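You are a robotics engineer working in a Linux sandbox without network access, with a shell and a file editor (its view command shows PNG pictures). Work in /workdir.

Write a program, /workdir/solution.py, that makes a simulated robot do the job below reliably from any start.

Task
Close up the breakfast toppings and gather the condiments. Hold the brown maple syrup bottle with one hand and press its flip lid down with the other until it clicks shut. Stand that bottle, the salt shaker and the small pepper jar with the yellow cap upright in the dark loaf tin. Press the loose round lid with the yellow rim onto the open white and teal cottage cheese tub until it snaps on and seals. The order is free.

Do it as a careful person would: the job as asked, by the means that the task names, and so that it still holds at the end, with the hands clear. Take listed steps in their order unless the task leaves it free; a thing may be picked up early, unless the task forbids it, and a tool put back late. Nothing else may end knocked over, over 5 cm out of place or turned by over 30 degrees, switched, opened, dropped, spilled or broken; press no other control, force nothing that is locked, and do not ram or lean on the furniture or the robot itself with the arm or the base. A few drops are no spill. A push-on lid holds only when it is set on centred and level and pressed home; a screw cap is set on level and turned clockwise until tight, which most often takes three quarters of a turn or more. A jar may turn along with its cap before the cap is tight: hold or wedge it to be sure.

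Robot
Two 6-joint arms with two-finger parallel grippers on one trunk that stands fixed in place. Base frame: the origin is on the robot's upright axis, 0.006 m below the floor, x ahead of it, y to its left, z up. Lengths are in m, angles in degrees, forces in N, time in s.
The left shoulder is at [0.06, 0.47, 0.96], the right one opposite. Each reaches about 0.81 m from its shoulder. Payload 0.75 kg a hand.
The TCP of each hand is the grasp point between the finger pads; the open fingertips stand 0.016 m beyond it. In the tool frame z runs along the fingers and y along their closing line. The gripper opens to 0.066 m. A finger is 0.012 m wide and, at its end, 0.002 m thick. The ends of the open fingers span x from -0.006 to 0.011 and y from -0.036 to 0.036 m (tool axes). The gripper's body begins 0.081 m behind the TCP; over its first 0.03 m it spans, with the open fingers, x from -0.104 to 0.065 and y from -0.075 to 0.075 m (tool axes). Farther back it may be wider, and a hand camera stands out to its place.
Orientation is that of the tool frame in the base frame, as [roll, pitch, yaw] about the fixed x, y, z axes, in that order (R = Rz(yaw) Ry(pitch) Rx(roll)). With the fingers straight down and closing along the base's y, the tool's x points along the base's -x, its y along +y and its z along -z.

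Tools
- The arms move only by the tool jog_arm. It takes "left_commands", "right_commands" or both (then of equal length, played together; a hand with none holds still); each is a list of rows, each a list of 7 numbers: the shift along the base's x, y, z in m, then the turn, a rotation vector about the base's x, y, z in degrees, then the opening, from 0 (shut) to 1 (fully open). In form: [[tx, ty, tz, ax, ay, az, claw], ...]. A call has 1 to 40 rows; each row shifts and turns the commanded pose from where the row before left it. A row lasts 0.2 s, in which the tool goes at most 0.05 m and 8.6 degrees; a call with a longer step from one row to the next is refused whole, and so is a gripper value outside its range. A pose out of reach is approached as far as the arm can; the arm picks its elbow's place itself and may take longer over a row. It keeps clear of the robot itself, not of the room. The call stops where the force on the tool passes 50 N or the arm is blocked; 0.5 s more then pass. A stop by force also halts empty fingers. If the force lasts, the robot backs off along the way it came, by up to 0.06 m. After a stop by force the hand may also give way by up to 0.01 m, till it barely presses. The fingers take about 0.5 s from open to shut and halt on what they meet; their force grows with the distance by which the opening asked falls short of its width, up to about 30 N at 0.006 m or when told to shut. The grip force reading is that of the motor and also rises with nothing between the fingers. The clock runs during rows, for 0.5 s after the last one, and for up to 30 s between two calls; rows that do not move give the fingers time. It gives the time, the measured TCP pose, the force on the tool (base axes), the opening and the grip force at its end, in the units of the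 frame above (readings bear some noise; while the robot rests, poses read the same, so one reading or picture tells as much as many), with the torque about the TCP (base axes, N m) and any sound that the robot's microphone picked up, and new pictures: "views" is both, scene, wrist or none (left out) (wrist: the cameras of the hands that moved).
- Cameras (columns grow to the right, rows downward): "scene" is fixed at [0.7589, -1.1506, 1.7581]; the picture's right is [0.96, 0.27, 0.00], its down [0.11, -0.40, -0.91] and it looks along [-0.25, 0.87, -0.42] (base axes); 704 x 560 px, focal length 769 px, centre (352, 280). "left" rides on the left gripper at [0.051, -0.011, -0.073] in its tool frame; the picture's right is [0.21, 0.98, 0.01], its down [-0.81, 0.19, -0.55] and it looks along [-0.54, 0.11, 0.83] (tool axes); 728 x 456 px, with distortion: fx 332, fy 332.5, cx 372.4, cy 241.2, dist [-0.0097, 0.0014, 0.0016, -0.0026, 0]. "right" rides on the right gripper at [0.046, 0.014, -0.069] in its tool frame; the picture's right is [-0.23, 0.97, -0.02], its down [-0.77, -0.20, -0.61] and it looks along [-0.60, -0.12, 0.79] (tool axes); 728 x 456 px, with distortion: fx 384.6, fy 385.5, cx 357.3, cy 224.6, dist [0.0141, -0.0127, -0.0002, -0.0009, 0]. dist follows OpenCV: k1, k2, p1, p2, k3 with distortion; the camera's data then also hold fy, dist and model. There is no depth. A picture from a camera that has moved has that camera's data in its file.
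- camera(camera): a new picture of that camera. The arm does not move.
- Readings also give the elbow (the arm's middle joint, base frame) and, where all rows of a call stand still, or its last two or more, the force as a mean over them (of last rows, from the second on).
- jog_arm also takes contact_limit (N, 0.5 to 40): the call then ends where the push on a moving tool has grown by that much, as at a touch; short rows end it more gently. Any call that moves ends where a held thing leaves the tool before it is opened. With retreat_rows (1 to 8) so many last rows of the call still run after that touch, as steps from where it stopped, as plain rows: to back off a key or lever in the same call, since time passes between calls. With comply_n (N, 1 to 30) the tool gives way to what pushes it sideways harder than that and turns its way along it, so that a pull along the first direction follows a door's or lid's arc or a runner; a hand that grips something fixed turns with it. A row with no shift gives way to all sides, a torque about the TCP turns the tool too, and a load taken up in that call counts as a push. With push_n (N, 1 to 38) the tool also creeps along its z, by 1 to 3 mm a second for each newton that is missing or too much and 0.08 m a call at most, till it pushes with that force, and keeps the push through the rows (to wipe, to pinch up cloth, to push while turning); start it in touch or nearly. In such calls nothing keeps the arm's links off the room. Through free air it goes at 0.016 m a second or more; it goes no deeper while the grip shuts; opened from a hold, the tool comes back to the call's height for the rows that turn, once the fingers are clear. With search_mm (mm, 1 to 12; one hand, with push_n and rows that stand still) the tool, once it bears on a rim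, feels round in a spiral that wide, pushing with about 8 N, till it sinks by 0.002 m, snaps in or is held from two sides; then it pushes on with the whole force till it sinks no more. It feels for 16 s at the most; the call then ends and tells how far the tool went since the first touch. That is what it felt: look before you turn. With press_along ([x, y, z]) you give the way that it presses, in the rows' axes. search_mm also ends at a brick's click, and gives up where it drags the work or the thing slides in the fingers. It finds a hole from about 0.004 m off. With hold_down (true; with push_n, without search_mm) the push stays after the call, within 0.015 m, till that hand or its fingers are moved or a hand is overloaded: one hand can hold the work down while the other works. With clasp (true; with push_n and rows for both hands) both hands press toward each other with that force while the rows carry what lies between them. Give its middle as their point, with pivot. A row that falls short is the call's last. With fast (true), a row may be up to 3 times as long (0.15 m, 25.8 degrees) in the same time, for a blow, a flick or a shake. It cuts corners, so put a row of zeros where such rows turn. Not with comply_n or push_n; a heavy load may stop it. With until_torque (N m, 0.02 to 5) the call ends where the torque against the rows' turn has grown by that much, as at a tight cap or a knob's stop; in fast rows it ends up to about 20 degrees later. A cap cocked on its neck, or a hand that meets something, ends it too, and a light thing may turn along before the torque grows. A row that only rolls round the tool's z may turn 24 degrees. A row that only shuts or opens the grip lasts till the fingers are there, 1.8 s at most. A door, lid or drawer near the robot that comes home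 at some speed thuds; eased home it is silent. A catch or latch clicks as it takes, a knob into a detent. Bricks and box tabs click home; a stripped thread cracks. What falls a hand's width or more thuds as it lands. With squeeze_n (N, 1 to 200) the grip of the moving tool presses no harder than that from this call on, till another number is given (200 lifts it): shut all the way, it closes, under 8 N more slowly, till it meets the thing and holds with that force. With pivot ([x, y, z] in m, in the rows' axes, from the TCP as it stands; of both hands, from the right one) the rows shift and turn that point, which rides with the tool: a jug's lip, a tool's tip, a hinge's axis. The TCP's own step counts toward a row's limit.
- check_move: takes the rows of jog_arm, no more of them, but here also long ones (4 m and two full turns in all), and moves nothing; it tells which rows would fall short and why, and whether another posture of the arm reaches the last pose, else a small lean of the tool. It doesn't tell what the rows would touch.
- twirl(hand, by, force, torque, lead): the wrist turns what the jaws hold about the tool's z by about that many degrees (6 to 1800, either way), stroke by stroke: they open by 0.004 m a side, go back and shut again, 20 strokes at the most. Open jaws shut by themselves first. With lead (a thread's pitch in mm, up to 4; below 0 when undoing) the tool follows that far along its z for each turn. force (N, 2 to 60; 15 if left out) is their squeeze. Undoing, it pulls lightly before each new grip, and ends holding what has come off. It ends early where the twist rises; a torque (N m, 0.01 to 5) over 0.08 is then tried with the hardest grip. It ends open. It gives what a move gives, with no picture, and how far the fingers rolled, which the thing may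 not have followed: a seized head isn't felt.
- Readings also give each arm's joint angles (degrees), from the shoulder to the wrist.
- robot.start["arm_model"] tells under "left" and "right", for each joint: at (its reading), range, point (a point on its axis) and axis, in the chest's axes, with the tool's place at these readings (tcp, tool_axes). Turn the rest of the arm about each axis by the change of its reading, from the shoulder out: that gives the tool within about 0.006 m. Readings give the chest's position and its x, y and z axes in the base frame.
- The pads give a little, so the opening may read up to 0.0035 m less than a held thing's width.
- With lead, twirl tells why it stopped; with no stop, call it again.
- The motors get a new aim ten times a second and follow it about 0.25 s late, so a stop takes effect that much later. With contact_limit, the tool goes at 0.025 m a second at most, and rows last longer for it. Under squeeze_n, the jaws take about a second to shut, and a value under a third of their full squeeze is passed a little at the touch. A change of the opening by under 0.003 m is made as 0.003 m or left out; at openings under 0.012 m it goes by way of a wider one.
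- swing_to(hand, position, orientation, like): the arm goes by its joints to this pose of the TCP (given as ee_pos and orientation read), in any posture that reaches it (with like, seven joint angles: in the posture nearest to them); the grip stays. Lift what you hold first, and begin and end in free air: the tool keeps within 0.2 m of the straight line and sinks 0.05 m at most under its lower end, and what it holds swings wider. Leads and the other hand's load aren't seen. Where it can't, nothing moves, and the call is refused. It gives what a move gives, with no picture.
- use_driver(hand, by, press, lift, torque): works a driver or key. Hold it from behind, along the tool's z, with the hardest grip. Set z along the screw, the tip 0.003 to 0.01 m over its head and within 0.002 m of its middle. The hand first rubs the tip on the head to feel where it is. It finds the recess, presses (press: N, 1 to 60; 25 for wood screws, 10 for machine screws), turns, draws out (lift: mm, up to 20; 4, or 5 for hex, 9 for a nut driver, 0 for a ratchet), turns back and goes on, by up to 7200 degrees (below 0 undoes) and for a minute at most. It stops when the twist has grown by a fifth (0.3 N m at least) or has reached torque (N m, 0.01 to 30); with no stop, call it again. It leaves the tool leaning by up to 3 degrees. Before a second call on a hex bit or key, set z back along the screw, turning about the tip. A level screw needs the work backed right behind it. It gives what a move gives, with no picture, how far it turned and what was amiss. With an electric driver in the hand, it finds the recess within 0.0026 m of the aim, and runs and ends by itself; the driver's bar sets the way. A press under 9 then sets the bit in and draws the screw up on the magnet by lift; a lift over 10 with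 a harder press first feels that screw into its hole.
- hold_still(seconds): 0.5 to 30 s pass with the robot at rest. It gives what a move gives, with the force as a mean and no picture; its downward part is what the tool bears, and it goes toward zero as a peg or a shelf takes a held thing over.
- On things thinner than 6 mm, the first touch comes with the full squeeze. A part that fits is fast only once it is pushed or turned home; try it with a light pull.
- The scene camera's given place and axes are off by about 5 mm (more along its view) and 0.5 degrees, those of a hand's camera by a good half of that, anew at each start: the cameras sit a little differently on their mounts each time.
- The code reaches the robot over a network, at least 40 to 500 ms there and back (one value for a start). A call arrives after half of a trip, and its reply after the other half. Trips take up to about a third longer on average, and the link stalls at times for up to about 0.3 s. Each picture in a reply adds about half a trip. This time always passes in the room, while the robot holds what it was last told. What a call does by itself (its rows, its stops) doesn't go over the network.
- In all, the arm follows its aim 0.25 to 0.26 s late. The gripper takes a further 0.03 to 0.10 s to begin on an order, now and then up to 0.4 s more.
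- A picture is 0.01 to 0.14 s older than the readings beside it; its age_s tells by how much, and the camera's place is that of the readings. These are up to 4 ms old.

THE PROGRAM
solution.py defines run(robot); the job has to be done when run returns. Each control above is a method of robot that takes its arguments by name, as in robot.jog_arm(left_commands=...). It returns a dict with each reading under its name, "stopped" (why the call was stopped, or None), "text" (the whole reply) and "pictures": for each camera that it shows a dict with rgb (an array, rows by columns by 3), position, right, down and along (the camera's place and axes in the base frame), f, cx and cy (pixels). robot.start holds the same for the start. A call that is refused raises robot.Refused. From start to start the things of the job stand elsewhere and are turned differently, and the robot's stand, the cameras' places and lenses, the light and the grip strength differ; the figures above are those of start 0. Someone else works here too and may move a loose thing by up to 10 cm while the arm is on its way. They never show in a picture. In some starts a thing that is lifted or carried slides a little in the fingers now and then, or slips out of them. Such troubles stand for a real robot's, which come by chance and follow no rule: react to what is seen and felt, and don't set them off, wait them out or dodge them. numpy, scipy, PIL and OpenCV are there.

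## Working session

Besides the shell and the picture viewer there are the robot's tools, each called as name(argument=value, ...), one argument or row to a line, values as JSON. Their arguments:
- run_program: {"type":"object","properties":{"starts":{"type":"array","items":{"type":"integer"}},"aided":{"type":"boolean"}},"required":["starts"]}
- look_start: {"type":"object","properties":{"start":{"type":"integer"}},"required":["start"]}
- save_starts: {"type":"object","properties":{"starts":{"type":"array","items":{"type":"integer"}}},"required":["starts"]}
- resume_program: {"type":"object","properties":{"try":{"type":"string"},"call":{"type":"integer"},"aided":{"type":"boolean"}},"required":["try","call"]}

Start 0 reads:
time_s: 0.0
left_ee_pos: [0.3001, 0.4695, 1.1577]
left_orientation: [-180.0, -0.4, 180.0]
left_contact_force: [0.3, 0.6, 0.3]
left_moment: [0.01, 0.0, 0.02]
left_width: 0.066
left_grasp_force: 0.1
left_joint angles: [0.1, -19.3, 0.0, 90.9, 0.0, 108.8, 0.1]
left_elbow: [0.0169, 0.47, 1.263]
right_ee_pos: [0.3003, -0.4708, 1.1582]
right_orientation: [-179.9, -0.3, -180.0]
right_contact_force: [0.5, 0.1, -0.2]
right_moment: [-0.02, 0.02, -0.02]
right_width: 0.066
right_grasp_force: 0.1
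right_joint angles: [-0.2, -19.4, 0.0, 90.9, -0.1, 108.8, -0.2]
right_elbow: [0.017, -0.47, 1.2632]
chest position: [0.0, -0.0, 0.96]
chest axes: [[1.0, 0.0, 0.0], [0.0, 1.0, 0.0], [0.0, 0.0, 1.0]]
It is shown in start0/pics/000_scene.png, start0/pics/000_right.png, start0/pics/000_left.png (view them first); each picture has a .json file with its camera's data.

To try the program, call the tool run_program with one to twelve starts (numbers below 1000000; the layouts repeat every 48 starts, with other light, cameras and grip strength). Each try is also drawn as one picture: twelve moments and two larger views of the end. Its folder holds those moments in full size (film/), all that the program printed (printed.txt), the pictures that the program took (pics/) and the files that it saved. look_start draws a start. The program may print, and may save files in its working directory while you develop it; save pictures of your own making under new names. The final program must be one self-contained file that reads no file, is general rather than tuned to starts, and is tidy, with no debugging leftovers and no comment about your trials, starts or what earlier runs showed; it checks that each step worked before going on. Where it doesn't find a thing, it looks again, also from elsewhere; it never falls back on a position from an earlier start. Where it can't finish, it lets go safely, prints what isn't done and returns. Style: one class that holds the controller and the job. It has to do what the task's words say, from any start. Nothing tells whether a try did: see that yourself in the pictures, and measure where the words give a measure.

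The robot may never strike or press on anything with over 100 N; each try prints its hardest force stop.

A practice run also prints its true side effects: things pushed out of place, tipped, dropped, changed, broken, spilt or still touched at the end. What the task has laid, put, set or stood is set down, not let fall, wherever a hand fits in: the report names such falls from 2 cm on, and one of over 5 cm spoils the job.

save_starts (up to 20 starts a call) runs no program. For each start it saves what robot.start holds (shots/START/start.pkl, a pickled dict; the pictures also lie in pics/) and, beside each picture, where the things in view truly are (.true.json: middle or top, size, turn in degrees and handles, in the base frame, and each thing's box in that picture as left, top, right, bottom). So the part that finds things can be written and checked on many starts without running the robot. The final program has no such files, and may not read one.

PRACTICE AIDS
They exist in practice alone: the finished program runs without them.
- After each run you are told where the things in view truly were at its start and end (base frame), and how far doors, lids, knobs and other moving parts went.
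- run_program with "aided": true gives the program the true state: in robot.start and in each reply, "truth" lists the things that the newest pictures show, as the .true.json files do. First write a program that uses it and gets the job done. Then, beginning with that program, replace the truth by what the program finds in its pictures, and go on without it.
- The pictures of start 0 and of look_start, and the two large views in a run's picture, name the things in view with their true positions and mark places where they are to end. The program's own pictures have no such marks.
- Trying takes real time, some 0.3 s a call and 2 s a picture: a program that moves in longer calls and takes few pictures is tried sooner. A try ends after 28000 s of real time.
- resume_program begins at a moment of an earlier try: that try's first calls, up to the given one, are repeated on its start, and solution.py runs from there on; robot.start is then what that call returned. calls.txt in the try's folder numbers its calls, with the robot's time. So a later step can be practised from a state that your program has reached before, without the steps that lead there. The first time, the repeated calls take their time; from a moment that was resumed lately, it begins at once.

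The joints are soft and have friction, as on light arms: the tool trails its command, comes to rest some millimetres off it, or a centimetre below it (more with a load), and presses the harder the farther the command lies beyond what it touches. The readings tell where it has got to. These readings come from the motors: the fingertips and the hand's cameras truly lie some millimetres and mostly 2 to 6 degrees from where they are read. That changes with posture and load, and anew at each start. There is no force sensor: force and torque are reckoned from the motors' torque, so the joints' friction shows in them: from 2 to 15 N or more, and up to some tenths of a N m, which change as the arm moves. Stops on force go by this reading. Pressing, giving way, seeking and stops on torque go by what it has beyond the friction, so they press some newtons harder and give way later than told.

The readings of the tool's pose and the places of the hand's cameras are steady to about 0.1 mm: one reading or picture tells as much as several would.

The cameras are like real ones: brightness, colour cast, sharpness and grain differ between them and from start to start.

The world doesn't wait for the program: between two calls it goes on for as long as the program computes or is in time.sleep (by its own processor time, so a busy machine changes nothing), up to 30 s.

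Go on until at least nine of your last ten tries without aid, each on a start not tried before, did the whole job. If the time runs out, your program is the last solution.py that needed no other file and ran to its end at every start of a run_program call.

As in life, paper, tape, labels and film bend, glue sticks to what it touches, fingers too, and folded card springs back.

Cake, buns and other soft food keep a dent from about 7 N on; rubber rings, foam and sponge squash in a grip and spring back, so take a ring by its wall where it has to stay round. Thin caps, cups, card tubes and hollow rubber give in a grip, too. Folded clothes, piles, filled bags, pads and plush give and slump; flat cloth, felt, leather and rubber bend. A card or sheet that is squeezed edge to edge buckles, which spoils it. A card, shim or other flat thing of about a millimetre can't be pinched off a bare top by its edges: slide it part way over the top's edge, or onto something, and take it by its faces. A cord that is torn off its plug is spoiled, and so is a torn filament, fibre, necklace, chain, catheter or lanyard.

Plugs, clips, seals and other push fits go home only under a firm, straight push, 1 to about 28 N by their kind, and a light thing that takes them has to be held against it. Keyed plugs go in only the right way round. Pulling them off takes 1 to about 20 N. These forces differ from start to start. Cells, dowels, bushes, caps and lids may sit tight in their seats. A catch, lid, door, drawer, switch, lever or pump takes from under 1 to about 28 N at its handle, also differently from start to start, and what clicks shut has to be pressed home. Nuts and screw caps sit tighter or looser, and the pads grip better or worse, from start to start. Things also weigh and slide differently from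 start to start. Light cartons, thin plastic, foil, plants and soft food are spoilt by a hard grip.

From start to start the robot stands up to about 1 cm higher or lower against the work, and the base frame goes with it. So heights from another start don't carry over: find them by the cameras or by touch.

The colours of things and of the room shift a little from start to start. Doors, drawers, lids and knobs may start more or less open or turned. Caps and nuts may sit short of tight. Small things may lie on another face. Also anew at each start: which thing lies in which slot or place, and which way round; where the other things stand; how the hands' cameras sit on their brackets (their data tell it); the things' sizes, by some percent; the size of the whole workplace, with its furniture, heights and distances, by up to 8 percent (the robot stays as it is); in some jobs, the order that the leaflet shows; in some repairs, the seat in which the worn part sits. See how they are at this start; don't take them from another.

```bash
cd /workdir && ls -laR . | head -50 && cat start0/pics/*.json && nproc && free -g && python3 -c "import cv2, scipy, numpy; print(cv2.__version__, scipy.__version__, numpy.__version__)"; pip list 2>/dev/null
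```

```text
.:
total 16
drwxr-xr-x  4 agent agent 4096 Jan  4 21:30 .
drwxr-xr-x 22 root  root  4096 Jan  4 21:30 ..
drwxr-xr-x  2 agent agent 4096 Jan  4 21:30 pics
drwxr-xr-x  3 agent agent 4096 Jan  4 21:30 start0

./pics:
total 8
drwxr-xr-x 2 agent agent 4096 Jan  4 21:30 .
drwxr-xr-x 4 agent agent 4096 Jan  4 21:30 ..

./start0:
total 12
drwxr-xr-x 3 agent agent 4096 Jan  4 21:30 .
drwxr-xr-x 4 agent agent 4096 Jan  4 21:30 ..
drwxr-xr-x 2 agent agent 4096 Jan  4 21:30 pics

./start0/pics:
total 1624
drwxr-xr-x 2 agent agent   4096 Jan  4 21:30 .
drwxr-xr-x 3 agent agent   4096 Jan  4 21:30 ..
-rw-r--r-- 1 agent agent    277 Jan  1  1970 000_left.json
-rw-r--r-- 1 agent agent 473396 Jan  1  1970 000_left.png
-rw-r--r-- 1 agent agent    279 Jan  1  1970 000_right.json
-rw-r--r-- 1 agent agent 486289 Jan  1  1970 000_right.png
-rw-r--r-- 1 agent agent    198 Jan  1  1970 000_scene.json
-rw-r--r-- 1 agent agent 679397 Jan  1  1970 000_scene.png
{"position": [0.2506, 0.4583, 1.2314], "right": [-0.2139, 0.9768, -0.0128], "down": [0.8163, 0.186, 0.5469], "along": [0.5366, 0.1065, -0.8371], "f": 332.0, "cx": 372.4, "cy": 241.2, "fy": 332.5, "dist": [-0.0097, 0.0014, 0.0016, -0.0026, 0], "model": "radial", "age_s": 0.024}{"position": [0.2541, -0.4563, 1.2269], "right": [0.2326, 0.9723, 0.0214], "down": [0.771, -0.1978, 0.6052], "along": [0.5928, -0.1243, -0.7957], "f": 384.6, "cx": 357.3, "cy": 224.6, "fy": 385.5, "dist": [0.0141, -0.0127, -0.0002, -0.0009, 0], "model": "radial", "age_s": 0.052}{"position": [0.7589, -1.1506, 1.7581], "right": [0.9621, 0.2725, 0.0], "down": [0.1136, -0.4011, -0.9089], "along": [-0.2477, 0.8745, -0.4169], "f": 769.3, "cx": 352.0, "cy": 280.0, "age_s": 0.038}2
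               total        used        free      shared  buff/cache   available
Mem:               3           0           3           0           0           3
Swap:              0           0           0
4.12.0 1.16.1 2.3.5
```

View /workdir/start0/pics/000_scene.png

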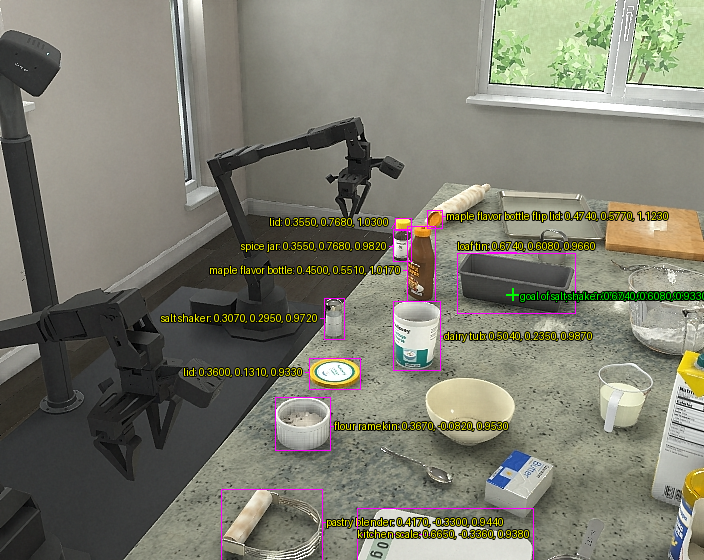

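View /workdir/start0/pics/000_right.png

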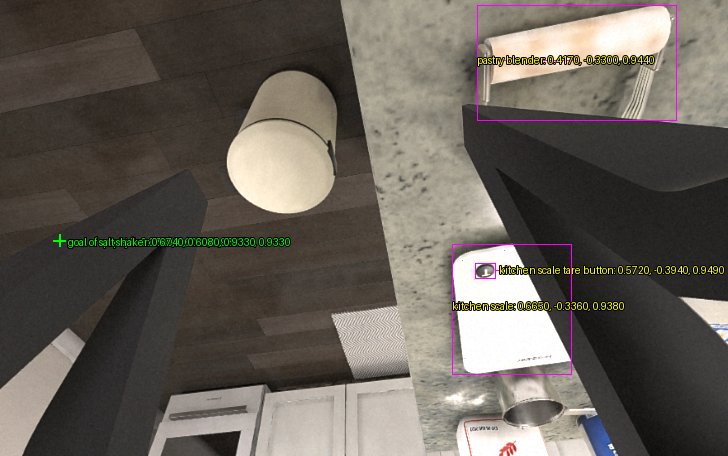

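View /workdir/start0/pics/000_left.png

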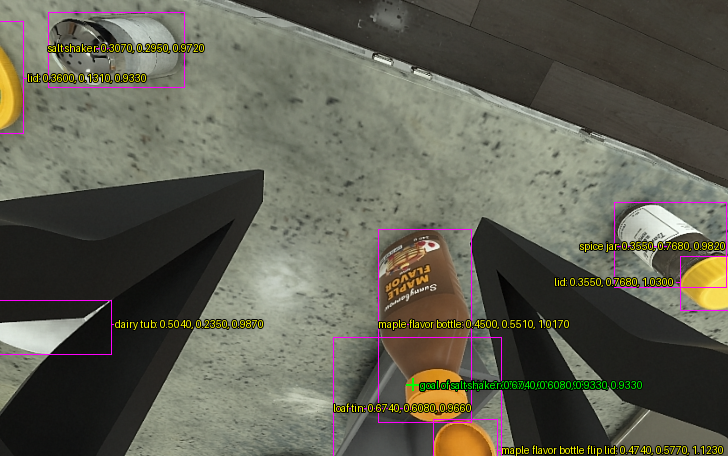

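save_starts(
  starts=[0,1,2,3,4,5,6,7,8,9,10,11,12,13,14,15,16,17,18,19],
)

```text
shots/0: start.pkl, pics/000_scene.true.json, pics/000_right.true.json, pics/000_left.true.json
shots/1: start.pkl, pics/000_scene.true.json, pics/000_right.true.json, pics/000_left.true.json
shots/2: start.pkl, pics/000_scene.true.json, pics/000_right.true.json, pics/000_left.true.json
shots/3: start.pkl, pics/000_scene.true.json, pics/000_right.true.json, pics/000_left.true.json
shots/4: start.pkl, pics/000_scene.true.json, pics/000_right.true.json, pics/000_left.true.json
shots/5: start.pkl, pics/000_scene.true.json, pics/000_right.true.json, pics/000_left.true.json
shots/6: start.pkl, pics/000_scene.true.json, pics/000_right.true.json, pics/000_left.true.json
shots/7: start.pkl, pics/000_scene.true.json, pics/000_right.true.json, pics/000_left.true.json
shots/8: start.pkl, pics/000_scene.true.json, pics/000_right.true.json, pics/000_left.true.json
shots/9: start.pkl, pics/000_scene.true.json, pics/000_right.true.json, pics/000_left.true.json
shots/10: start.pkl, pics/000_scene.true.json, pics/000_right.true.json, pics/000_left.true.json
shots/11: start.pkl, pics/000_scene.true.json, pics/000_right.true.json, pics/000_left.true.json
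shots/12: start.pkl, pics/000_scene.true.json, pics/000_right.true.json, pics/000_left.true.json
shots/13: start.pkl, pics/000_scene.true.json, pics/000_right.true.json, pics/000_left.true.json
shots/14: start.pkl, pics/000_scene.true.json, pics/000_right.true.json, pics/000_left.true.json
shots/15: start.pkl, pics/000_scene.true.json, pics/000_right.true.json, pics/000_left.true.json
shots/16: start.pkl, pics/000_scene.true.json, pics/000_right.true.json, pics/000_left.true.json
shots/17: start.pkl, pics/000_scene.true.json, pics/000_right.true.json, pics/000_left.true.json
shots/18: start.pkl, pics/000_scene.true.json, pics/000_right.true.json, pics/000_left.true.json
shots/19: start.pkl, pics/000_scene.true.json, pics/000_right.true.json, pics/000_left.true.json
```

```bash
cd /workdir && mkdir -p dev && cat > dev/common.py <<'EOF'
import pickle, json, numpy as np, cv2, os
def load(s):
    st=pickle.load(open(f'/workdir/shots/{s}/start.pkl','rb'))
    tr=json.load(open(f'/workdir/shots/{s}/pics/000_scene.true.json'))['things']
    return st,tr
def named(tr):
    d={}
    for t in tr:
        n=t['name']
        if n=='lid': n='tublid' if t['size'][0]>0.07 else 'jarlid'
        if n=='loaf tin' and 'top' in t: n='tinfloor'
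        d[n]=t
    return d
def starts():
    return sorted(int(x) for x in os.listdir('/workdir/shots'))
EOF
cd dev && python3 -c "
from common import *
for s in starts():
    st,tr=load(s); d=named(tr)
    print('---',s, st['left_ee_pos'], st['right_ee_pos'], st['chest position'], np.round(st['pictures']['scene']['position'],2), st['pictures']['scene']['f'])
    for n in ['maple flavor bottle','loaf tin','spice jar','salt shaker','dairy tub','tublid']:
        t=d.get(n)
        if t: print('   ',n,t['centre'],t['size'],t['yaw'],t['tilt'],t['foot_top_z'])
        else: print('   ',n,'MISSING')
    t=d.get('maple flavor bottle flip lid'); print('    flip',t and (t['now'],t['axis'],t['pivot'],t['handles']))
    print('    others',[ (n,t.get('centre')) for n,t in d.items() if n not in ['maple flavor bottle','loaf tin','spice jar','salt shaker','dairy tub','tublid','jarlid','tinfloor','maple flavor bottle flip lid']])
"
python3 -c "
from common import *
ims=[load(s)[0]['pictures']['scene']['rgb'] for s in range(20)]
for k in range(0,18,6):
    im=np.vstack([np.hstack(ims[k:k+3]),np.hstack(ims[k+3:k+6])])
    cv2.imwrite(f'/tmp/m{k}.png',im[:,:,::-1])
"
```

```text
--- 0 [0.3001, 0.4695, 1.1577] [0.3003, -0.4708, 1.1582] [0.0, -0.0, 0.96] [ 0.76 -1.15  1.76] 769.3
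    maple flavor bottle [0.45, 0.551, 1.017] [0.077, 0.049, 0.178] -43.0 0 [0.928, 1.107]
    loaf tin [0.674, 0.608, 0.966] [0.268, 0.139, 0.075] -6.0 0 [0.928, 1.003]
    spice jar [0.355, 0.768, 0.982] [0.046, 0.046, 0.107] 1.0 0 [0.928, 1.036]
    salt shaker [0.307, 0.295, 0.972] [0.044, 0.044, 0.088] 141.0 0 [0.928, 1.016]
    dairy tub [0.504, 0.235, 0.987] [0.096, 0.096, 0.117] -17.0 0 [0.928, 1.046]
    tublid [0.36, 0.131, 0.933] [0.105, 0.105, 0.01] -50.0 0 [0.928, 0.939]
    flip (126.0, [-0.73, 0.68, 0.0], [0.464, 0.566, 1.108], [[0.481, 0.584, 1.142]])
    others [('pastry blender', [0.417, -0.33, 0.944]), ('kitchen scale tare button', [0.572, -0.394, 0.949]), ('kitchen scale', [0.665, -0.336, 0.938]), ('flour ramekin', [0.367, -0.082, 0.953])]
--- 1 [0.3, 0.4701, 1.1583] [0.3001, -0.4696, 1.1575] [0.0, -0.0001, 0.9599] [-0.12 -0.    1.51] 344.8
    maple flavor bottle [0.359, 0.012, 0.975] [0.074, 0.048, 0.172] -98.0 0 [0.889, 1.061]
    loaf tin MISSING
    spice jar [0.48, 0.266, 0.94] [0.044, 0.044, 0.103] -63.0 0 [0.889, 0.992]
    salt shaker [0.287, -0.074, 0.937] [0.042, 0.042, 0.096] 20.0 0 [0.889, 0.985]
    dairy tub [0.484, -0.208, 0.945] [0.093, 0.093, 0.113] -16.0 0 [0.889, 1.002]
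    tublid [0.35, -0.267, 0.894] [0.101, 0.101, 0.01] -95.0 0 [0.889, 0.899]
    flip (137.3, [0.14, 0.99, 0.0], [0.378, 0.009, 1.062], [[0.409, 0.005, 1.09]])
    others [('flour ramekin', [0.411, -0.506, 0.913]), ('rolling pin', [0.37, 0.603, 0.918]), ('pastry blender', [0.428, -0.773, 0.902])]
--- 2 [0.2308, 0.3497, 1.2363] [0.3002, -0.4702, 1.1572] [0.0002, -0.0001, 0.96] [-0.92  0.69  1.45] 769.3
    maple flavor bottle [0.302, 0.664, 0.997] [0.077, 0.049, 0.177] -77.0 0 [0.908, 1.085]
    loaf tin MISSING
    spice jar [0.385, 0.449, 0.961] [0.046, 0.046, 0.106] 141.0 0 [0.908, 1.015]
    salt shaker [0.392, 0.724, 0.954] [0.048, 0.048, 0.091] 101.0 0 [0.908, 0.999]
    dairy tub [0.598, 0.345, 0.966] [0.095, 0.095, 0.116] -144.0 0 [0.908, 1.025]
    tublid [0.427, 0.214, 0.913] [0.104, 0.104, 0.01] -58.0 0 [0.908, 0.918]
    flip (134.7, [-0.22, 0.98, 0.0], [0.321, 0.669, 1.086], [[0.351, 0.675, 1.117]])
    others [('pastry blender', [0.502, -0.299, 0.923]), ('kitchen scale tare button', [0.663, -0.339, 0.929])]
--- 3 [0.3002, 0.4703, 1.1578] [0.3001, -0.4703, 1.1572] [-0.0, 0.0001, 0.96] [0.04 1.61 1.48] 769.3
    maple flavor bottle [0.321, -0.012, 0.985] [0.075, 0.048, 0.173] -155.0 0 [0.899, 1.071]
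    loaf tin MISSING
    spice jar [0.325, 0.345, 0.951] [0.045, 0.045, 0.104] 128.0 0 [0.899, 1.003]
    salt shaker [0.259, -0.085, 0.945] [0.044, 0.044, 0.094] 101.0 0 [0.899, 0.992]
    dairy tub [0.524, -0.204, 0.955] [0.093, 0.093, 0.114] 153.0 0 [0.899, 1.012]
    tublid [0.303, -0.202, 0.903] [0.102, 0.102, 0.01] -129.0 0 [0.899, 0.908]
    flip (147.7, [0.9, 0.43, 0.0], [0.329, -0.03, 1.073], [[0.345, -0.062, 1.095]])
    others [('rolling pin', [0.4, 0.581, 0.928]), ('flour ramekin', [0.307, -0.66, 0.922]), ('cereal bowl', [0.555, -0.389, 0.934]), ('butter pack', [0.619, -0.531, 0.918]), ('teaspoon', [0.558, -0.635, 0.906]), ('pastry blender', [0.374, -0.809, 0.913])]
--- 4 [0.3001, 0.4697, 1.1581] [0.3004, -0.4705, 1.1573] [0.0003, -0.0001, 0.9601] [ 0.52 -0.89  1.41] 751.4
    maple flavor bottle [0.407, 0.043, 1.005] [0.076, 0.049, 0.176] 30.0 0 [0.917, 1.093]
    loaf tin [0.587, 0.233, 0.954] [0.264, 0.137, 0.074] -1.0 0 [0.917, 0.991]
    spice jar [0.357, 0.117, 0.97] [0.045, 0.045, 0.106] -13.0 0 [0.917, 1.023]
    salt shaker [0.419, -0.112, 0.963] [0.047, 0.047, 0.092] -108.0 0 [0.917, 1.009]
    dairy tub [0.61, -0.107, 0.975] [0.095, 0.095, 0.115] 84.0 0 [0.917, 1.033]
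    tublid [0.438, -0.28, 0.922] [0.104, 0.104, 0.01] -92.0 0 [0.917, 0.927]
    flip (110.7, [-0.86, -0.5, 0.0], [0.397, 0.061, 1.094], [[0.389, 0.074, 1.134]])
    others [('rolling pin', [0.347, 0.548, 0.947]), ('flour ramekin', [0.537, -0.681, 0.942]), ('biscuit ring', [0.66, 0.437, 0.957]), ('cereal bowl', [0.653, -0.319, 0.955])]
--- 5 [0.2883, 0.2064, 1.1374] [0.2761, -0.0901, 1.1359] [-0.0001, -0.0001, 0.9599] [0.42 0.84 1.31] 676.8
    maple flavor bottle [0.312, 0.079, 0.912] [0.069, 0.044, 0.16] 171.0 0 [0.832, 0.992]
    loaf tin [0.568, 0.179, 0.866] [0.24, 0.125, 0.067] 94.0 0 [0.832, 0.9]
    spice jar [0.319, 0.307, 0.88] [0.041, 0.041, 0.096] 70.0 0 [0.832, 0.928]
    salt shaker [0.336, -0.002, 0.878] [0.044, 0.044, 0.091] 131.0 0 [0.832, 0.923]
    dairy tub [0.507, -0.123, 0.885] [0.086, 0.086, 0.105] 15.0 0 [0.832, 0.937]
    tublid [0.32, -0.161, 0.837] [0.094, 0.094, 0.009] -98.0 0 [0.832, 0.841]
    flip (139.9, [0.99, -0.16, 0.0], [0.309, 0.061, 0.993], [[0.304, 0.032, 1.018]])
    others [('cereal bowl', [0.572, -0.246, 0.867])]
--- 6 [0.3003, 0.4703, 1.1578] [0.3004, -0.4702, 1.1576] [0.0001, -0.0002, 0.9599] [-0.4   0.65  1.92] 769.3
    maple flavor bottle [0.372, 0.163, 0.998] [0.076, 0.048, 0.175] -84.0 0 [0.91, 1.085]
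    loaf tin MISSING
    spice jar [0.461, -0.031, 0.963] [0.045, 0.045, 0.105] 51.0 0 [0.91, 1.015]
    salt shaker [0.446, 0.223, 0.953] [0.046, 0.046, 0.086] -54.0 0 [0.91, 0.996]
    dairy tub [0.586, -0.138, 0.968] [0.094, 0.094, 0.115] -178.0 0 [0.91, 1.025]
    tublid [0.444, -0.179, 0.915] [0.103, 0.103, 0.01] -93.0 0 [0.91, 0.92]
    flip (115.8, [-0.1, 0.99, 0.0], [0.392, 0.166, 1.086], [[0.41, 0.167, 1.124]])
    others [('flour ramekin', [0.484, -0.484, 0.934]), ('pastry blender', [0.476, -0.721, 0.925]), ('rolling pin', [0.536, 0.695, 0.938]), ('cereal bowl', [0.637, -0.35, 0.945]), ('teaspoon', [0.604, -0.587, 0.917])]
--- 7 [0.3004, 0.4697, 1.1578] [0.3001, -0.4693, 1.1579] [-0.0001, 0.0001, 0.9601] [-0.67  0.61  1.64] 769.3
    maple flavor bottle [0.278, 0.165, 0.989] [0.076, 0.049, 0.176] -56.0 0 [0.901, 1.077]
    loaf tin MISSING
    spice jar [0.269, 0.357, 0.954] [0.045, 0.045, 0.106] -137.0 0 [0.901, 1.007]
    salt shaker [0.324, -0.058, 0.947] [0.047, 0.047, 0.092] 174.0 0 [0.901, 0.993]
    dairy tub [0.474, -0.113, 0.959] [0.095, 0.095, 0.115] -156.0 0 [0.901, 1.016]
    tublid [0.355, -0.217, 0.906] [0.104, 0.104, 0.01] -141.0 0 [0.901, 0.911]
    flip (104.6, [-0.56, 0.83, 0.0], [0.294, 0.176, 1.078], [[0.303, 0.182, 1.119]])
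    others [('flour ramekin', [0.375, -0.633, 0.925]), ('rolling pin', [0.364, 0.665, 0.931]), ('teaspoon', [0.576, -0.515, 0.908]), ('pastry blender', [0.421, -0.793, 0.914]), ('cereal bowl', [0.64, -0.315, 0.94])]
--- 8 [0.3002, 0.4707, 1.1576] [0.3006, -0.4706, 1.1578] [-0.0, 0.0001, 0.96] [0.52 0.9  1.53] 640.2
    maple flavor bottle [0.369, 0.166, 1.013] [0.077, 0.049, 0.178] -133.0 0 [0.924, 1.102]
    loaf tin MISSING
    spice jar [0.376, 0.45, 0.978] [0.046, 0.046, 0.107] 114.0 0 [0.924, 1.031]
    salt shaker [0.438, -0.025, 0.974] [0.045, 0.045, 0.1] -108.0 0 [0.924, 1.024]
    dairy tub [0.565, -0.093, 0.983] [0.096, 0.096, 0.117] 158.0 0 [0.924, 1.041]
    tublid [0.449, -0.142, 0.929] [0.105, 0.105, 0.01] -81.0 0 [0.924, 0.934]
    flip (100.0, [0.68, 0.73, 0.0], [0.384, 0.152, 1.103], [[0.389, 0.147, 1.145]])
    others [('flour ramekin', [0.57, -0.512, 0.949]), ('rolling pin', [0.391, 0.748, 0.952]), ('pastry blender', [0.596, -0.713, 0.939])]
--- 9 [0.2996, 0.4697, 1.1572] [0.2897, -0.3372, 1.2259] [-0.0001, 0.0001, 0.9601] [1.37 0.38 1.3 ] 512.6
    maple flavor bottle [0.444, -0.436, 0.989] [0.075, 0.048, 0.174] 92.0 0 [0.902, 1.076]
    loaf tin MISSING
    spice jar [0.371, -0.62, 0.954] [0.045, 0.045, 0.105] 52.0 0 [0.902, 1.007]
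    salt shaker [0.638, -0.268, 0.948] [0.043, 0.043, 0.092] -20.0 0 [0.902, 0.994]
    dairy tub [0.486, -0.726, 0.959] [0.094, 0.094, 0.114] -140.0 0 [0.902, 1.016]
    tublid MISSING
    flip (132.0, [0.04, -1.0, 0.0], [0.424, -0.437, 1.077], [[0.396, -0.438, 1.108]])
    others []
--- 10 [0.255, 0.1395, 1.1982] [0.3003, -0.4695, 1.1578] [-0.0002, -0.0001, 0.96] [-0.62  1.18  1.39] 769.3
    maple flavor bottle [0.296, 0.139, 0.965] [0.074, 0.047, 0.171] -116.0 0 [0.88, 1.05]
    loaf tin [0.559, 0.075, 0.916] [0.257, 0.134, 0.072] -170.0 0 [0.88, 0.951]
    spice jar [0.317, -0.005, 0.931] [0.044, 0.044, 0.103] -152.0 0 [0.88, 0.982]
    salt shaker [0.372, 0.274, 0.925] [0.04, 0.04, 0.092] 69.0 0 [0.88, 0.971]
    dairy tub [0.399, -0.133, 0.936] [0.092, 0.092, 0.112] 128.0 0 [0.88, 0.992]
    tublid [0.292, -0.254, 0.884] [0.101, 0.101, 0.01] -56.0 0 [0.88, 0.889]
    flip (129.2, [0.43, 0.9, 0.0], [0.313, 0.131, 1.052], [[0.337, 0.12, 1.083]])
    others [('flour ramekin', [0.375, -0.614, 0.903]), ('teaspoon', [0.461, -0.527, 0.887]), ('cereal bowl', [0.556, -0.344, 0.915]), ('pastry blender', [0.366, -0.77, 0.893])]
--- 11 [0.3006, 0.4699, 1.1577] [0.2669, -0.3229, 1.2382] [0.0001, 0.0001, 0.96] [-0.3  -0.98  1.55] 628.9
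    maple flavor bottle [0.471, -0.35, 0.998] [0.077, 0.049, 0.178] -53.0 0 [0.909, 1.086]
    loaf tin MISSING
    spice jar [0.514, -0.597, 0.962] [0.046, 0.046, 0.107] -124.0 0 [0.909, 1.016]
    salt shaker [0.645, -0.306, 0.954] [0.042, 0.042, 0.091] -77.0 0 [0.909, 1.0]
    dairy tub [0.451, -0.66, 0.967] [0.096, 0.096, 0.117] 149.0 0 [0.909, 1.026]
    tublid MISSING
    flip (142.8, [-0.6, 0.8, 0.0], [0.488, -0.338, 1.088], [[0.515, -0.317, 1.113]])
    others []
--- 12 [0.2859, 0.0525, 1.1054] [0.2988, -0.1892, 1.1069] [-0.0, 0.0, 0.9599] [-0.6   1.72  1.67] 769.3
    maple flavor bottle [0.275, -0.017, 0.884] [0.068, 0.044, 0.157] -113.0 0 [0.805, 0.962]
    loaf tin [0.501, -0.001, 0.838] [0.237, 0.123, 0.066] 97.0 0 [0.805, 0.871]
    spice jar [0.367, 0.167, 0.853] [0.041, 0.041, 0.095] 16.0 0 [0.805, 0.9]
    salt shaker [0.276, -0.144, 0.846] [0.037, 0.037, 0.082] 26.0 0 [0.805, 0.887]
    dairy tub [0.46, -0.202, 0.857] [0.085, 0.085, 0.103] 152.0 0 [0.805, 0.909]
    tublid [0.355, -0.245, 0.81] [0.093, 0.093, 0.009] -47.0 0 [0.805, 0.814]
    flip (141.5, [0.39, 0.92, 0.0], [0.291, -0.024, 0.964], [[0.318, -0.035, 0.987]])
    others [('cereal bowl', [0.583, -0.37, 0.836]), ('flour ramekin', [0.301, -0.532, 0.827])]
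--- 13 [0.4095, 0.3594, 1.0898] [0.2859, -0.0517, 1.0882] [-0.0, 0.0, 0.9599] [ 0.99 -0.3   1.29] 632.4
    maple flavor bottle [0.294, 0.184, 0.869] [0.067, 0.043, 0.154] 65.0 0 [0.792, 0.946]
    loaf tin [0.487, 0.174, 0.824] [0.231, 0.12, 0.065] -37.0 0 [0.792, 0.857]
    spice jar [0.393, 0.363, 0.838] [0.04, 0.04, 0.093] 119.0 0 [0.792, 0.885]
    salt shaker [0.243, -0.048, 0.834] [0.04, 0.04, 0.083] -157.0 0 [0.792, 0.875]
    dairy tub [0.42, -0.169, 0.843] [0.083, 0.083, 0.101] 94.0 0 [0.792, 0.893]
    tublid [0.305, -0.136, 0.796] [0.091, 0.091, 0.009] -59.0 0 [0.792, 0.801]
    flip (142.1, [-0.42, -0.91, 0.0], [0.278, 0.192, 0.947], [[0.251, 0.204, 0.97]])
    others [('biscuit ring', [0.635, 0.519, 0.828]), ('cereal bowl', [0.583, -0.201, 0.821]), ('rolling pin', [0.297, 0.669, 0.818])]
--- 14 [0.3469, 0.2345, 1.0912] [0.2787, -0.0815, 1.0895] [-0.0001, -0.0001, 0.96] [ 0.03 -0.95  1.39] 769.3
    maple flavor bottle [0.416, 0.189, 0.871] [0.066, 0.042, 0.153] -25.0 0 [0.794, 0.948]
    loaf tin [0.57, 0.095, 0.827] [0.23, 0.12, 0.065] 73.0 0 [0.794, 0.859]
    spice jar [0.303, 0.03, 0.841] [0.04, 0.04, 0.092] -48.0 0 [0.794, 0.887]
    salt shaker [0.4, 0.393, 0.832] [0.036, 0.036, 0.075] 0.0 0 [0.794, 0.869]
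    dairy tub [0.486, -0.112, 0.845] [0.083, 0.083, 0.101] 84.0 0 [0.794, 0.895]
    tublid [0.341, -0.1, 0.799] [0.09, 0.09, 0.009] -137.0 0 [0.794, 0.803]
    flip (125.7, [-0.9, 0.43, 0.0], [0.424, 0.205, 0.949], [[0.433, 0.224, 0.979]])
    others [('flour ramekin', [0.352, -0.38, 0.816]), ('cereal bowl', [0.601, -0.193, 0.824])]
--- 15 [0.2996, 0.4695, 1.1575] [0.3002, -0.47, 1.1572] [0.0, -0.0001, 0.96] [-0.59 -0.18  1.37] 450.0
    maple flavor bottle [0.42, -0.526, 1.012] [0.077, 0.049, 0.177] -107.0 0 [0.923, 1.1]
    loaf tin [0.617, -0.486, 0.961] [0.267, 0.139, 0.075] -146.0 0 [0.923, 0.998]
    spice jar [0.347, -0.465, 0.977] [0.046, 0.046, 0.107] -35.0 0 [0.923, 1.03]
    salt shaker [0.535, -0.211, 0.97] [0.046, 0.046, 0.094] -109.0 0 [0.923, 1.018]
    dairy tub [0.582, -0.689, 0.981] [0.096, 0.096, 0.116] -96.0 0 [0.923, 1.04]
    tublid [0.361, -0.732, 0.928] [0.104, 0.104, 0.01] -131.0 0 [0.923, 0.933]
    flip (128.4, [0.29, 0.96, 0.0], [0.439, -0.532, 1.102], [[0.465, -0.54, 1.135]])
    others [('rolling pin', [0.526, 0.232, 0.952])]
--- 16 [0.2739, 0.0951, 1.1269] [0.3009, -0.187, 1.095] [0.0001, -0.0001, 0.9599] [-0.42 -0.87  1.38] 769.3
    maple flavor bottle [0.318, -0.031, 0.874] [0.066, 0.042, 0.153] 98.0 0 [0.798, 0.951]
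    loaf tin [0.522, 0.07, 0.83] [0.231, 0.12, 0.065] 163.0 0 [0.798, 0.862]
    spice jar [0.311, 0.131, 0.844] [0.04, 0.04, 0.092] -82.0 0 [0.798, 0.89]
    salt shaker [0.393, -0.021, 0.841] [0.042, 0.042, 0.086] -9.0 0 [0.798, 0.884]
    dairy tub [0.578, -0.187, 0.848] [0.083, 0.083, 0.101] -47.0 0 [0.798, 0.898]
    tublid [0.419, -0.229, 0.802] [0.09, 0.09, 0.009] -56.0 0 [0.798, 0.806]
    flip (132.8, [0.13, -0.99, 0.0], [0.301, -0.033, 0.952], [[0.276, -0.037, 0.979]])
    others [('rolling pin', [0.327, 0.424, 0.822])]
--- 17 [0.2871, 0.2084, 1.2209] [0.3004, -0.4702, 1.1577] [-0.0002, 0.0001, 0.96] [ 0.76 -0.92  1.34] 739.7
    maple flavor bottle [0.387, 0.144, 0.986] [0.075, 0.048, 0.173] 76.0 0 [0.899, 1.072]
    loaf tin [0.606, 0.236, 0.936] [0.26, 0.135, 0.073] -5.0 0 [0.899, 0.972]
    spice jar [0.311, 0.062, 0.951] [0.045, 0.045, 0.104] -38.0 0 [0.899, 1.003]
    salt shaker [0.287, 0.168, 0.946] [0.04, 0.04, 0.094] 40.0 0 [0.899, 0.993]
    dairy tub [0.492, -0.013, 0.956] [0.093, 0.093, 0.113] -167.0 0 [0.899, 1.013]
    tublid [0.394, -0.127, 0.904] [0.102, 0.102, 0.01] -120.0 0 [0.899, 0.909]
    flip (118.8, [-0.24, -0.97, 0.0], [0.368, 0.149, 1.073], [[0.348, 0.154, 1.11]])
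    others [('flour ramekin', [0.439, -0.491, 0.923]), ('pastry blender', [0.475, -0.742, 0.913]), ('teaspoon', [0.609, -0.495, 0.907])]
--- 18 [0.2612, 0.1269, 1.1344] [0.2769, -0.0884, 1.1335] [0.0001, 0.0, 0.96] [-0.13  0.    1.5 ] 295.0
    maple flavor bottle [0.38, 0.012, 0.909] [0.069, 0.044, 0.16] -64.0 0 [0.829, 0.989]
    loaf tin [0.595, 0.176, 0.863] [0.24, 0.125, 0.067] -180.0 0 [0.829, 0.897]
    spice jar [0.399, 0.178, 0.877] [0.041, 0.041, 0.096] -26.0 0 [0.829, 0.925]
    salt shaker [0.288, 0.022, 0.869] [0.043, 0.043, 0.08] 100.0 0 [0.829, 0.909]
    dairy tub [0.549, -0.162, 0.882] [0.086, 0.086, 0.105] 37.0 0 [0.829, 0.934]
    tublid [0.367, -0.176, 0.834] [0.094, 0.094, 0.009] -130.0 0 [0.829, 0.838]
    flip (121.6, [-0.43, 0.9, 0.0], [0.396, 0.02, 0.99], [[0.414, 0.029, 1.023]])
    others []
--- 19 [0.2615, 0.1265, 1.1423] [0.2754, -0.0912, 1.1415] [0.0, -0.0, 0.96] [0.8  0.7  1.32] 623.3
    maple flavor bottle [0.288, 0.079, 0.916] [0.07, 0.045, 0.162] 139.0 0 [0.835, 0.996]
    loaf tin [0.601, 0.155, 0.869] [0.243, 0.126, 0.068] -55.0 0 [0.835, 0.903]
    spice jar [0.476, -0.037, 0.883] [0.042, 0.042, 0.097] 154.0 0 [0.835, 0.932]
    salt shaker [0.432, 0.329, 0.875] [0.044, 0.044, 0.081] -70.0 0 [0.835, 0.916]
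    dairy tub [0.465, -0.25, 0.888] [0.087, 0.087, 0.106] 84.0 0 [0.835, 0.941]
    tublid [0.37, -0.149, 0.839] [0.095, 0.095, 0.009] -108.0 0 [0.835, 0.844]
    flip (119.7, [0.75, -0.66, 0.0], [0.276, 0.065, 0.998], [[0.263, 0.05, 1.031]])
    others [('flour ramekin', [0.358, -0.428, 0.857])]
```

View /tmp/m0.png

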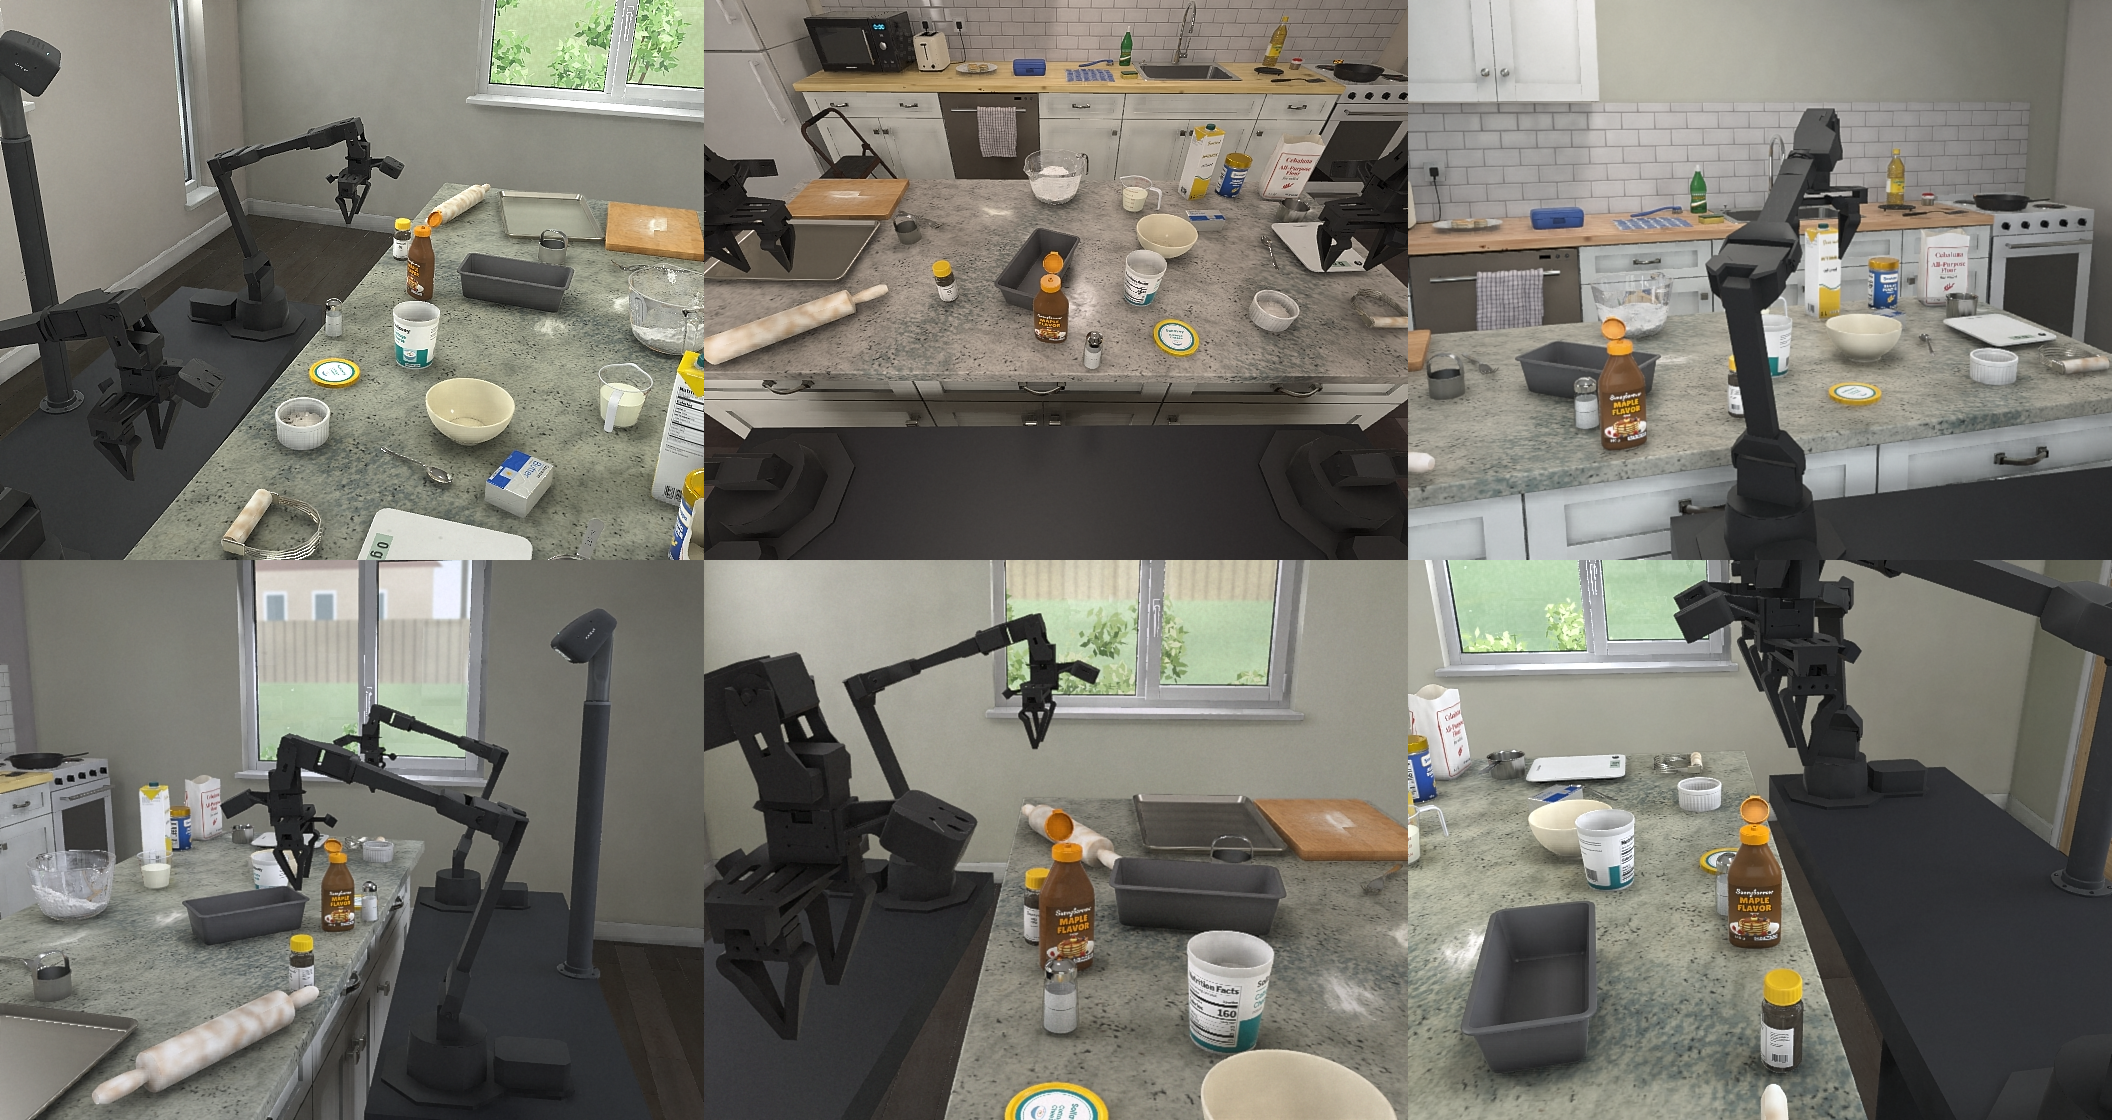

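save_starts(
  starts=[20,21,22,23,24,25,26,27,28,29,30,31,32,33,34,35,36,37,38,39],
)

```text
shots/20: start.pkl, pics/000_scene.true.json, pics/000_right.true.json, pics/000_left.true.json
shots/21: start.pkl, pics/000_scene.true.json, pics/000_right.true.json, pics/000_left.true.json
shots/22: start.pkl, pics/000_scene.true.json, pics/000_right.true.json, pics/000_left.true.json
shots/23: start.pkl, pics/000_scene.true.json, pics/000_right.true.json, pics/000_left.true.json
shots/24: start.pkl, pics/000_scene.true.json, pics/000_right.true.json, pics/000_left.true.json
shots/25: start.pkl, pics/000_scene.true.json, pics/000_right.true.json, pics/000_left.true.json
shots/26: start.pkl, pics/000_scene.true.json, pics/000_right.true.json, pics/000_left.true.json
shots/27: start.pkl, pics/000_scene.true.json, pics/000_right.true.json, pics/000_left.true.json
shots/28: start.pkl, pics/000_scene.true.json, pics/000_right.true.json, pics/000_left.true.json
shots/29: start.pkl, pics/000_scene.true.json, pics/000_right.true.json, pics/000_left.true.json
shots/30: start.pkl, pics/000_scene.true.json, pics/000_right.true.json, pics/000_left.true.json
shots/31: start.pkl, pics/000_scene.true.json, pics/000_right.true.json, pics/000_left.true.json
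shots/32: start.pkl, pics/000_scene.true.json, pics/000_right.true.json, pics/000_left.true.json
shots/33: start.pkl, pics/000_scene.true.json, pics/000_right.true.json, pics/000_left.true.json
shots/34: start.pkl, pics/000_scene.true.json, pics/000_right.true.json, pics/000_left.true.json
shots/35: start.pkl, pics/000_scene.true.json, pics/000_right.true.json, pics/000_left.true.json
shots/36: start.pkl, pics/000_scene.true.json, pics/000_right.true.json, pics/000_left.true.json
shots/37: start.pkl, pics/000_scene.true.json, pics/000_right.true.json, pics/000_left.true.json
shots/38: start.pkl, pics/000_scene.true.json, pics/000_right.true.json, pics/000_left.true.json
shots/39: start.pkl, pics/000_scene.true.json, pics/000_right.true.json, pics/000_left.true.json
```

save_starts(
  starts=[40,41,42,43,44,45,46,47,48,49,50,51,96,97],
)

```text
shots/40: start.pkl, pics/000_scene.true.json, pics/000_right.true.json, pics/000_left.true.json
shots/41: start.pkl, pics/000_scene.true.json, pics/000_right.true.json, pics/000_left.true.json
shots/42: start.pkl, pics/000_scene.true.json, pics/000_right.true.json, pics/000_left.true.json
shots/43: start.pkl, pics/000_scene.true.json, pics/000_right.true.json, pics/000_left.true.json
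shots/44: start.pkl, pics/000_scene.true.json, pics/000_right.true.json, pics/000_left.true.json
shots/45: start.pkl, pics/000_scene.true.json, pics/000_right.true.json, pics/000_left.true.json
shots/46: start.pkl, pics/000_scene.true.json, pics/000_right.true.json, pics/000_left.true.json
shots/47: start.pkl, pics/000_scene.true.json, pics/000_right.true.json, pics/000_left.true.json
shots/48: start.pkl, pics/000_scene.true.json, pics/000_right.true.json, pics/000_left.true.json
shots/49: start.pkl, pics/000_scene.true.json, pics/000_right.true.json, pics/000_left.true.json
shots/50: start.pkl, pics/000_scene.true.json, pics/000_right.true.json, pics/000_left.true.json
shots/51: start.pkl, pics/000_scene.true.json, pics/000_right.true.json, pics/000_left.true.json
shots/96: start.pkl, pics/000_scene.true.json, pics/000_right.true.json, pics/000_left.true.json
shots/97: start.pkl, pics/000_scene.true.json, pics/000_right.true.json, pics/000_left.true.json
```

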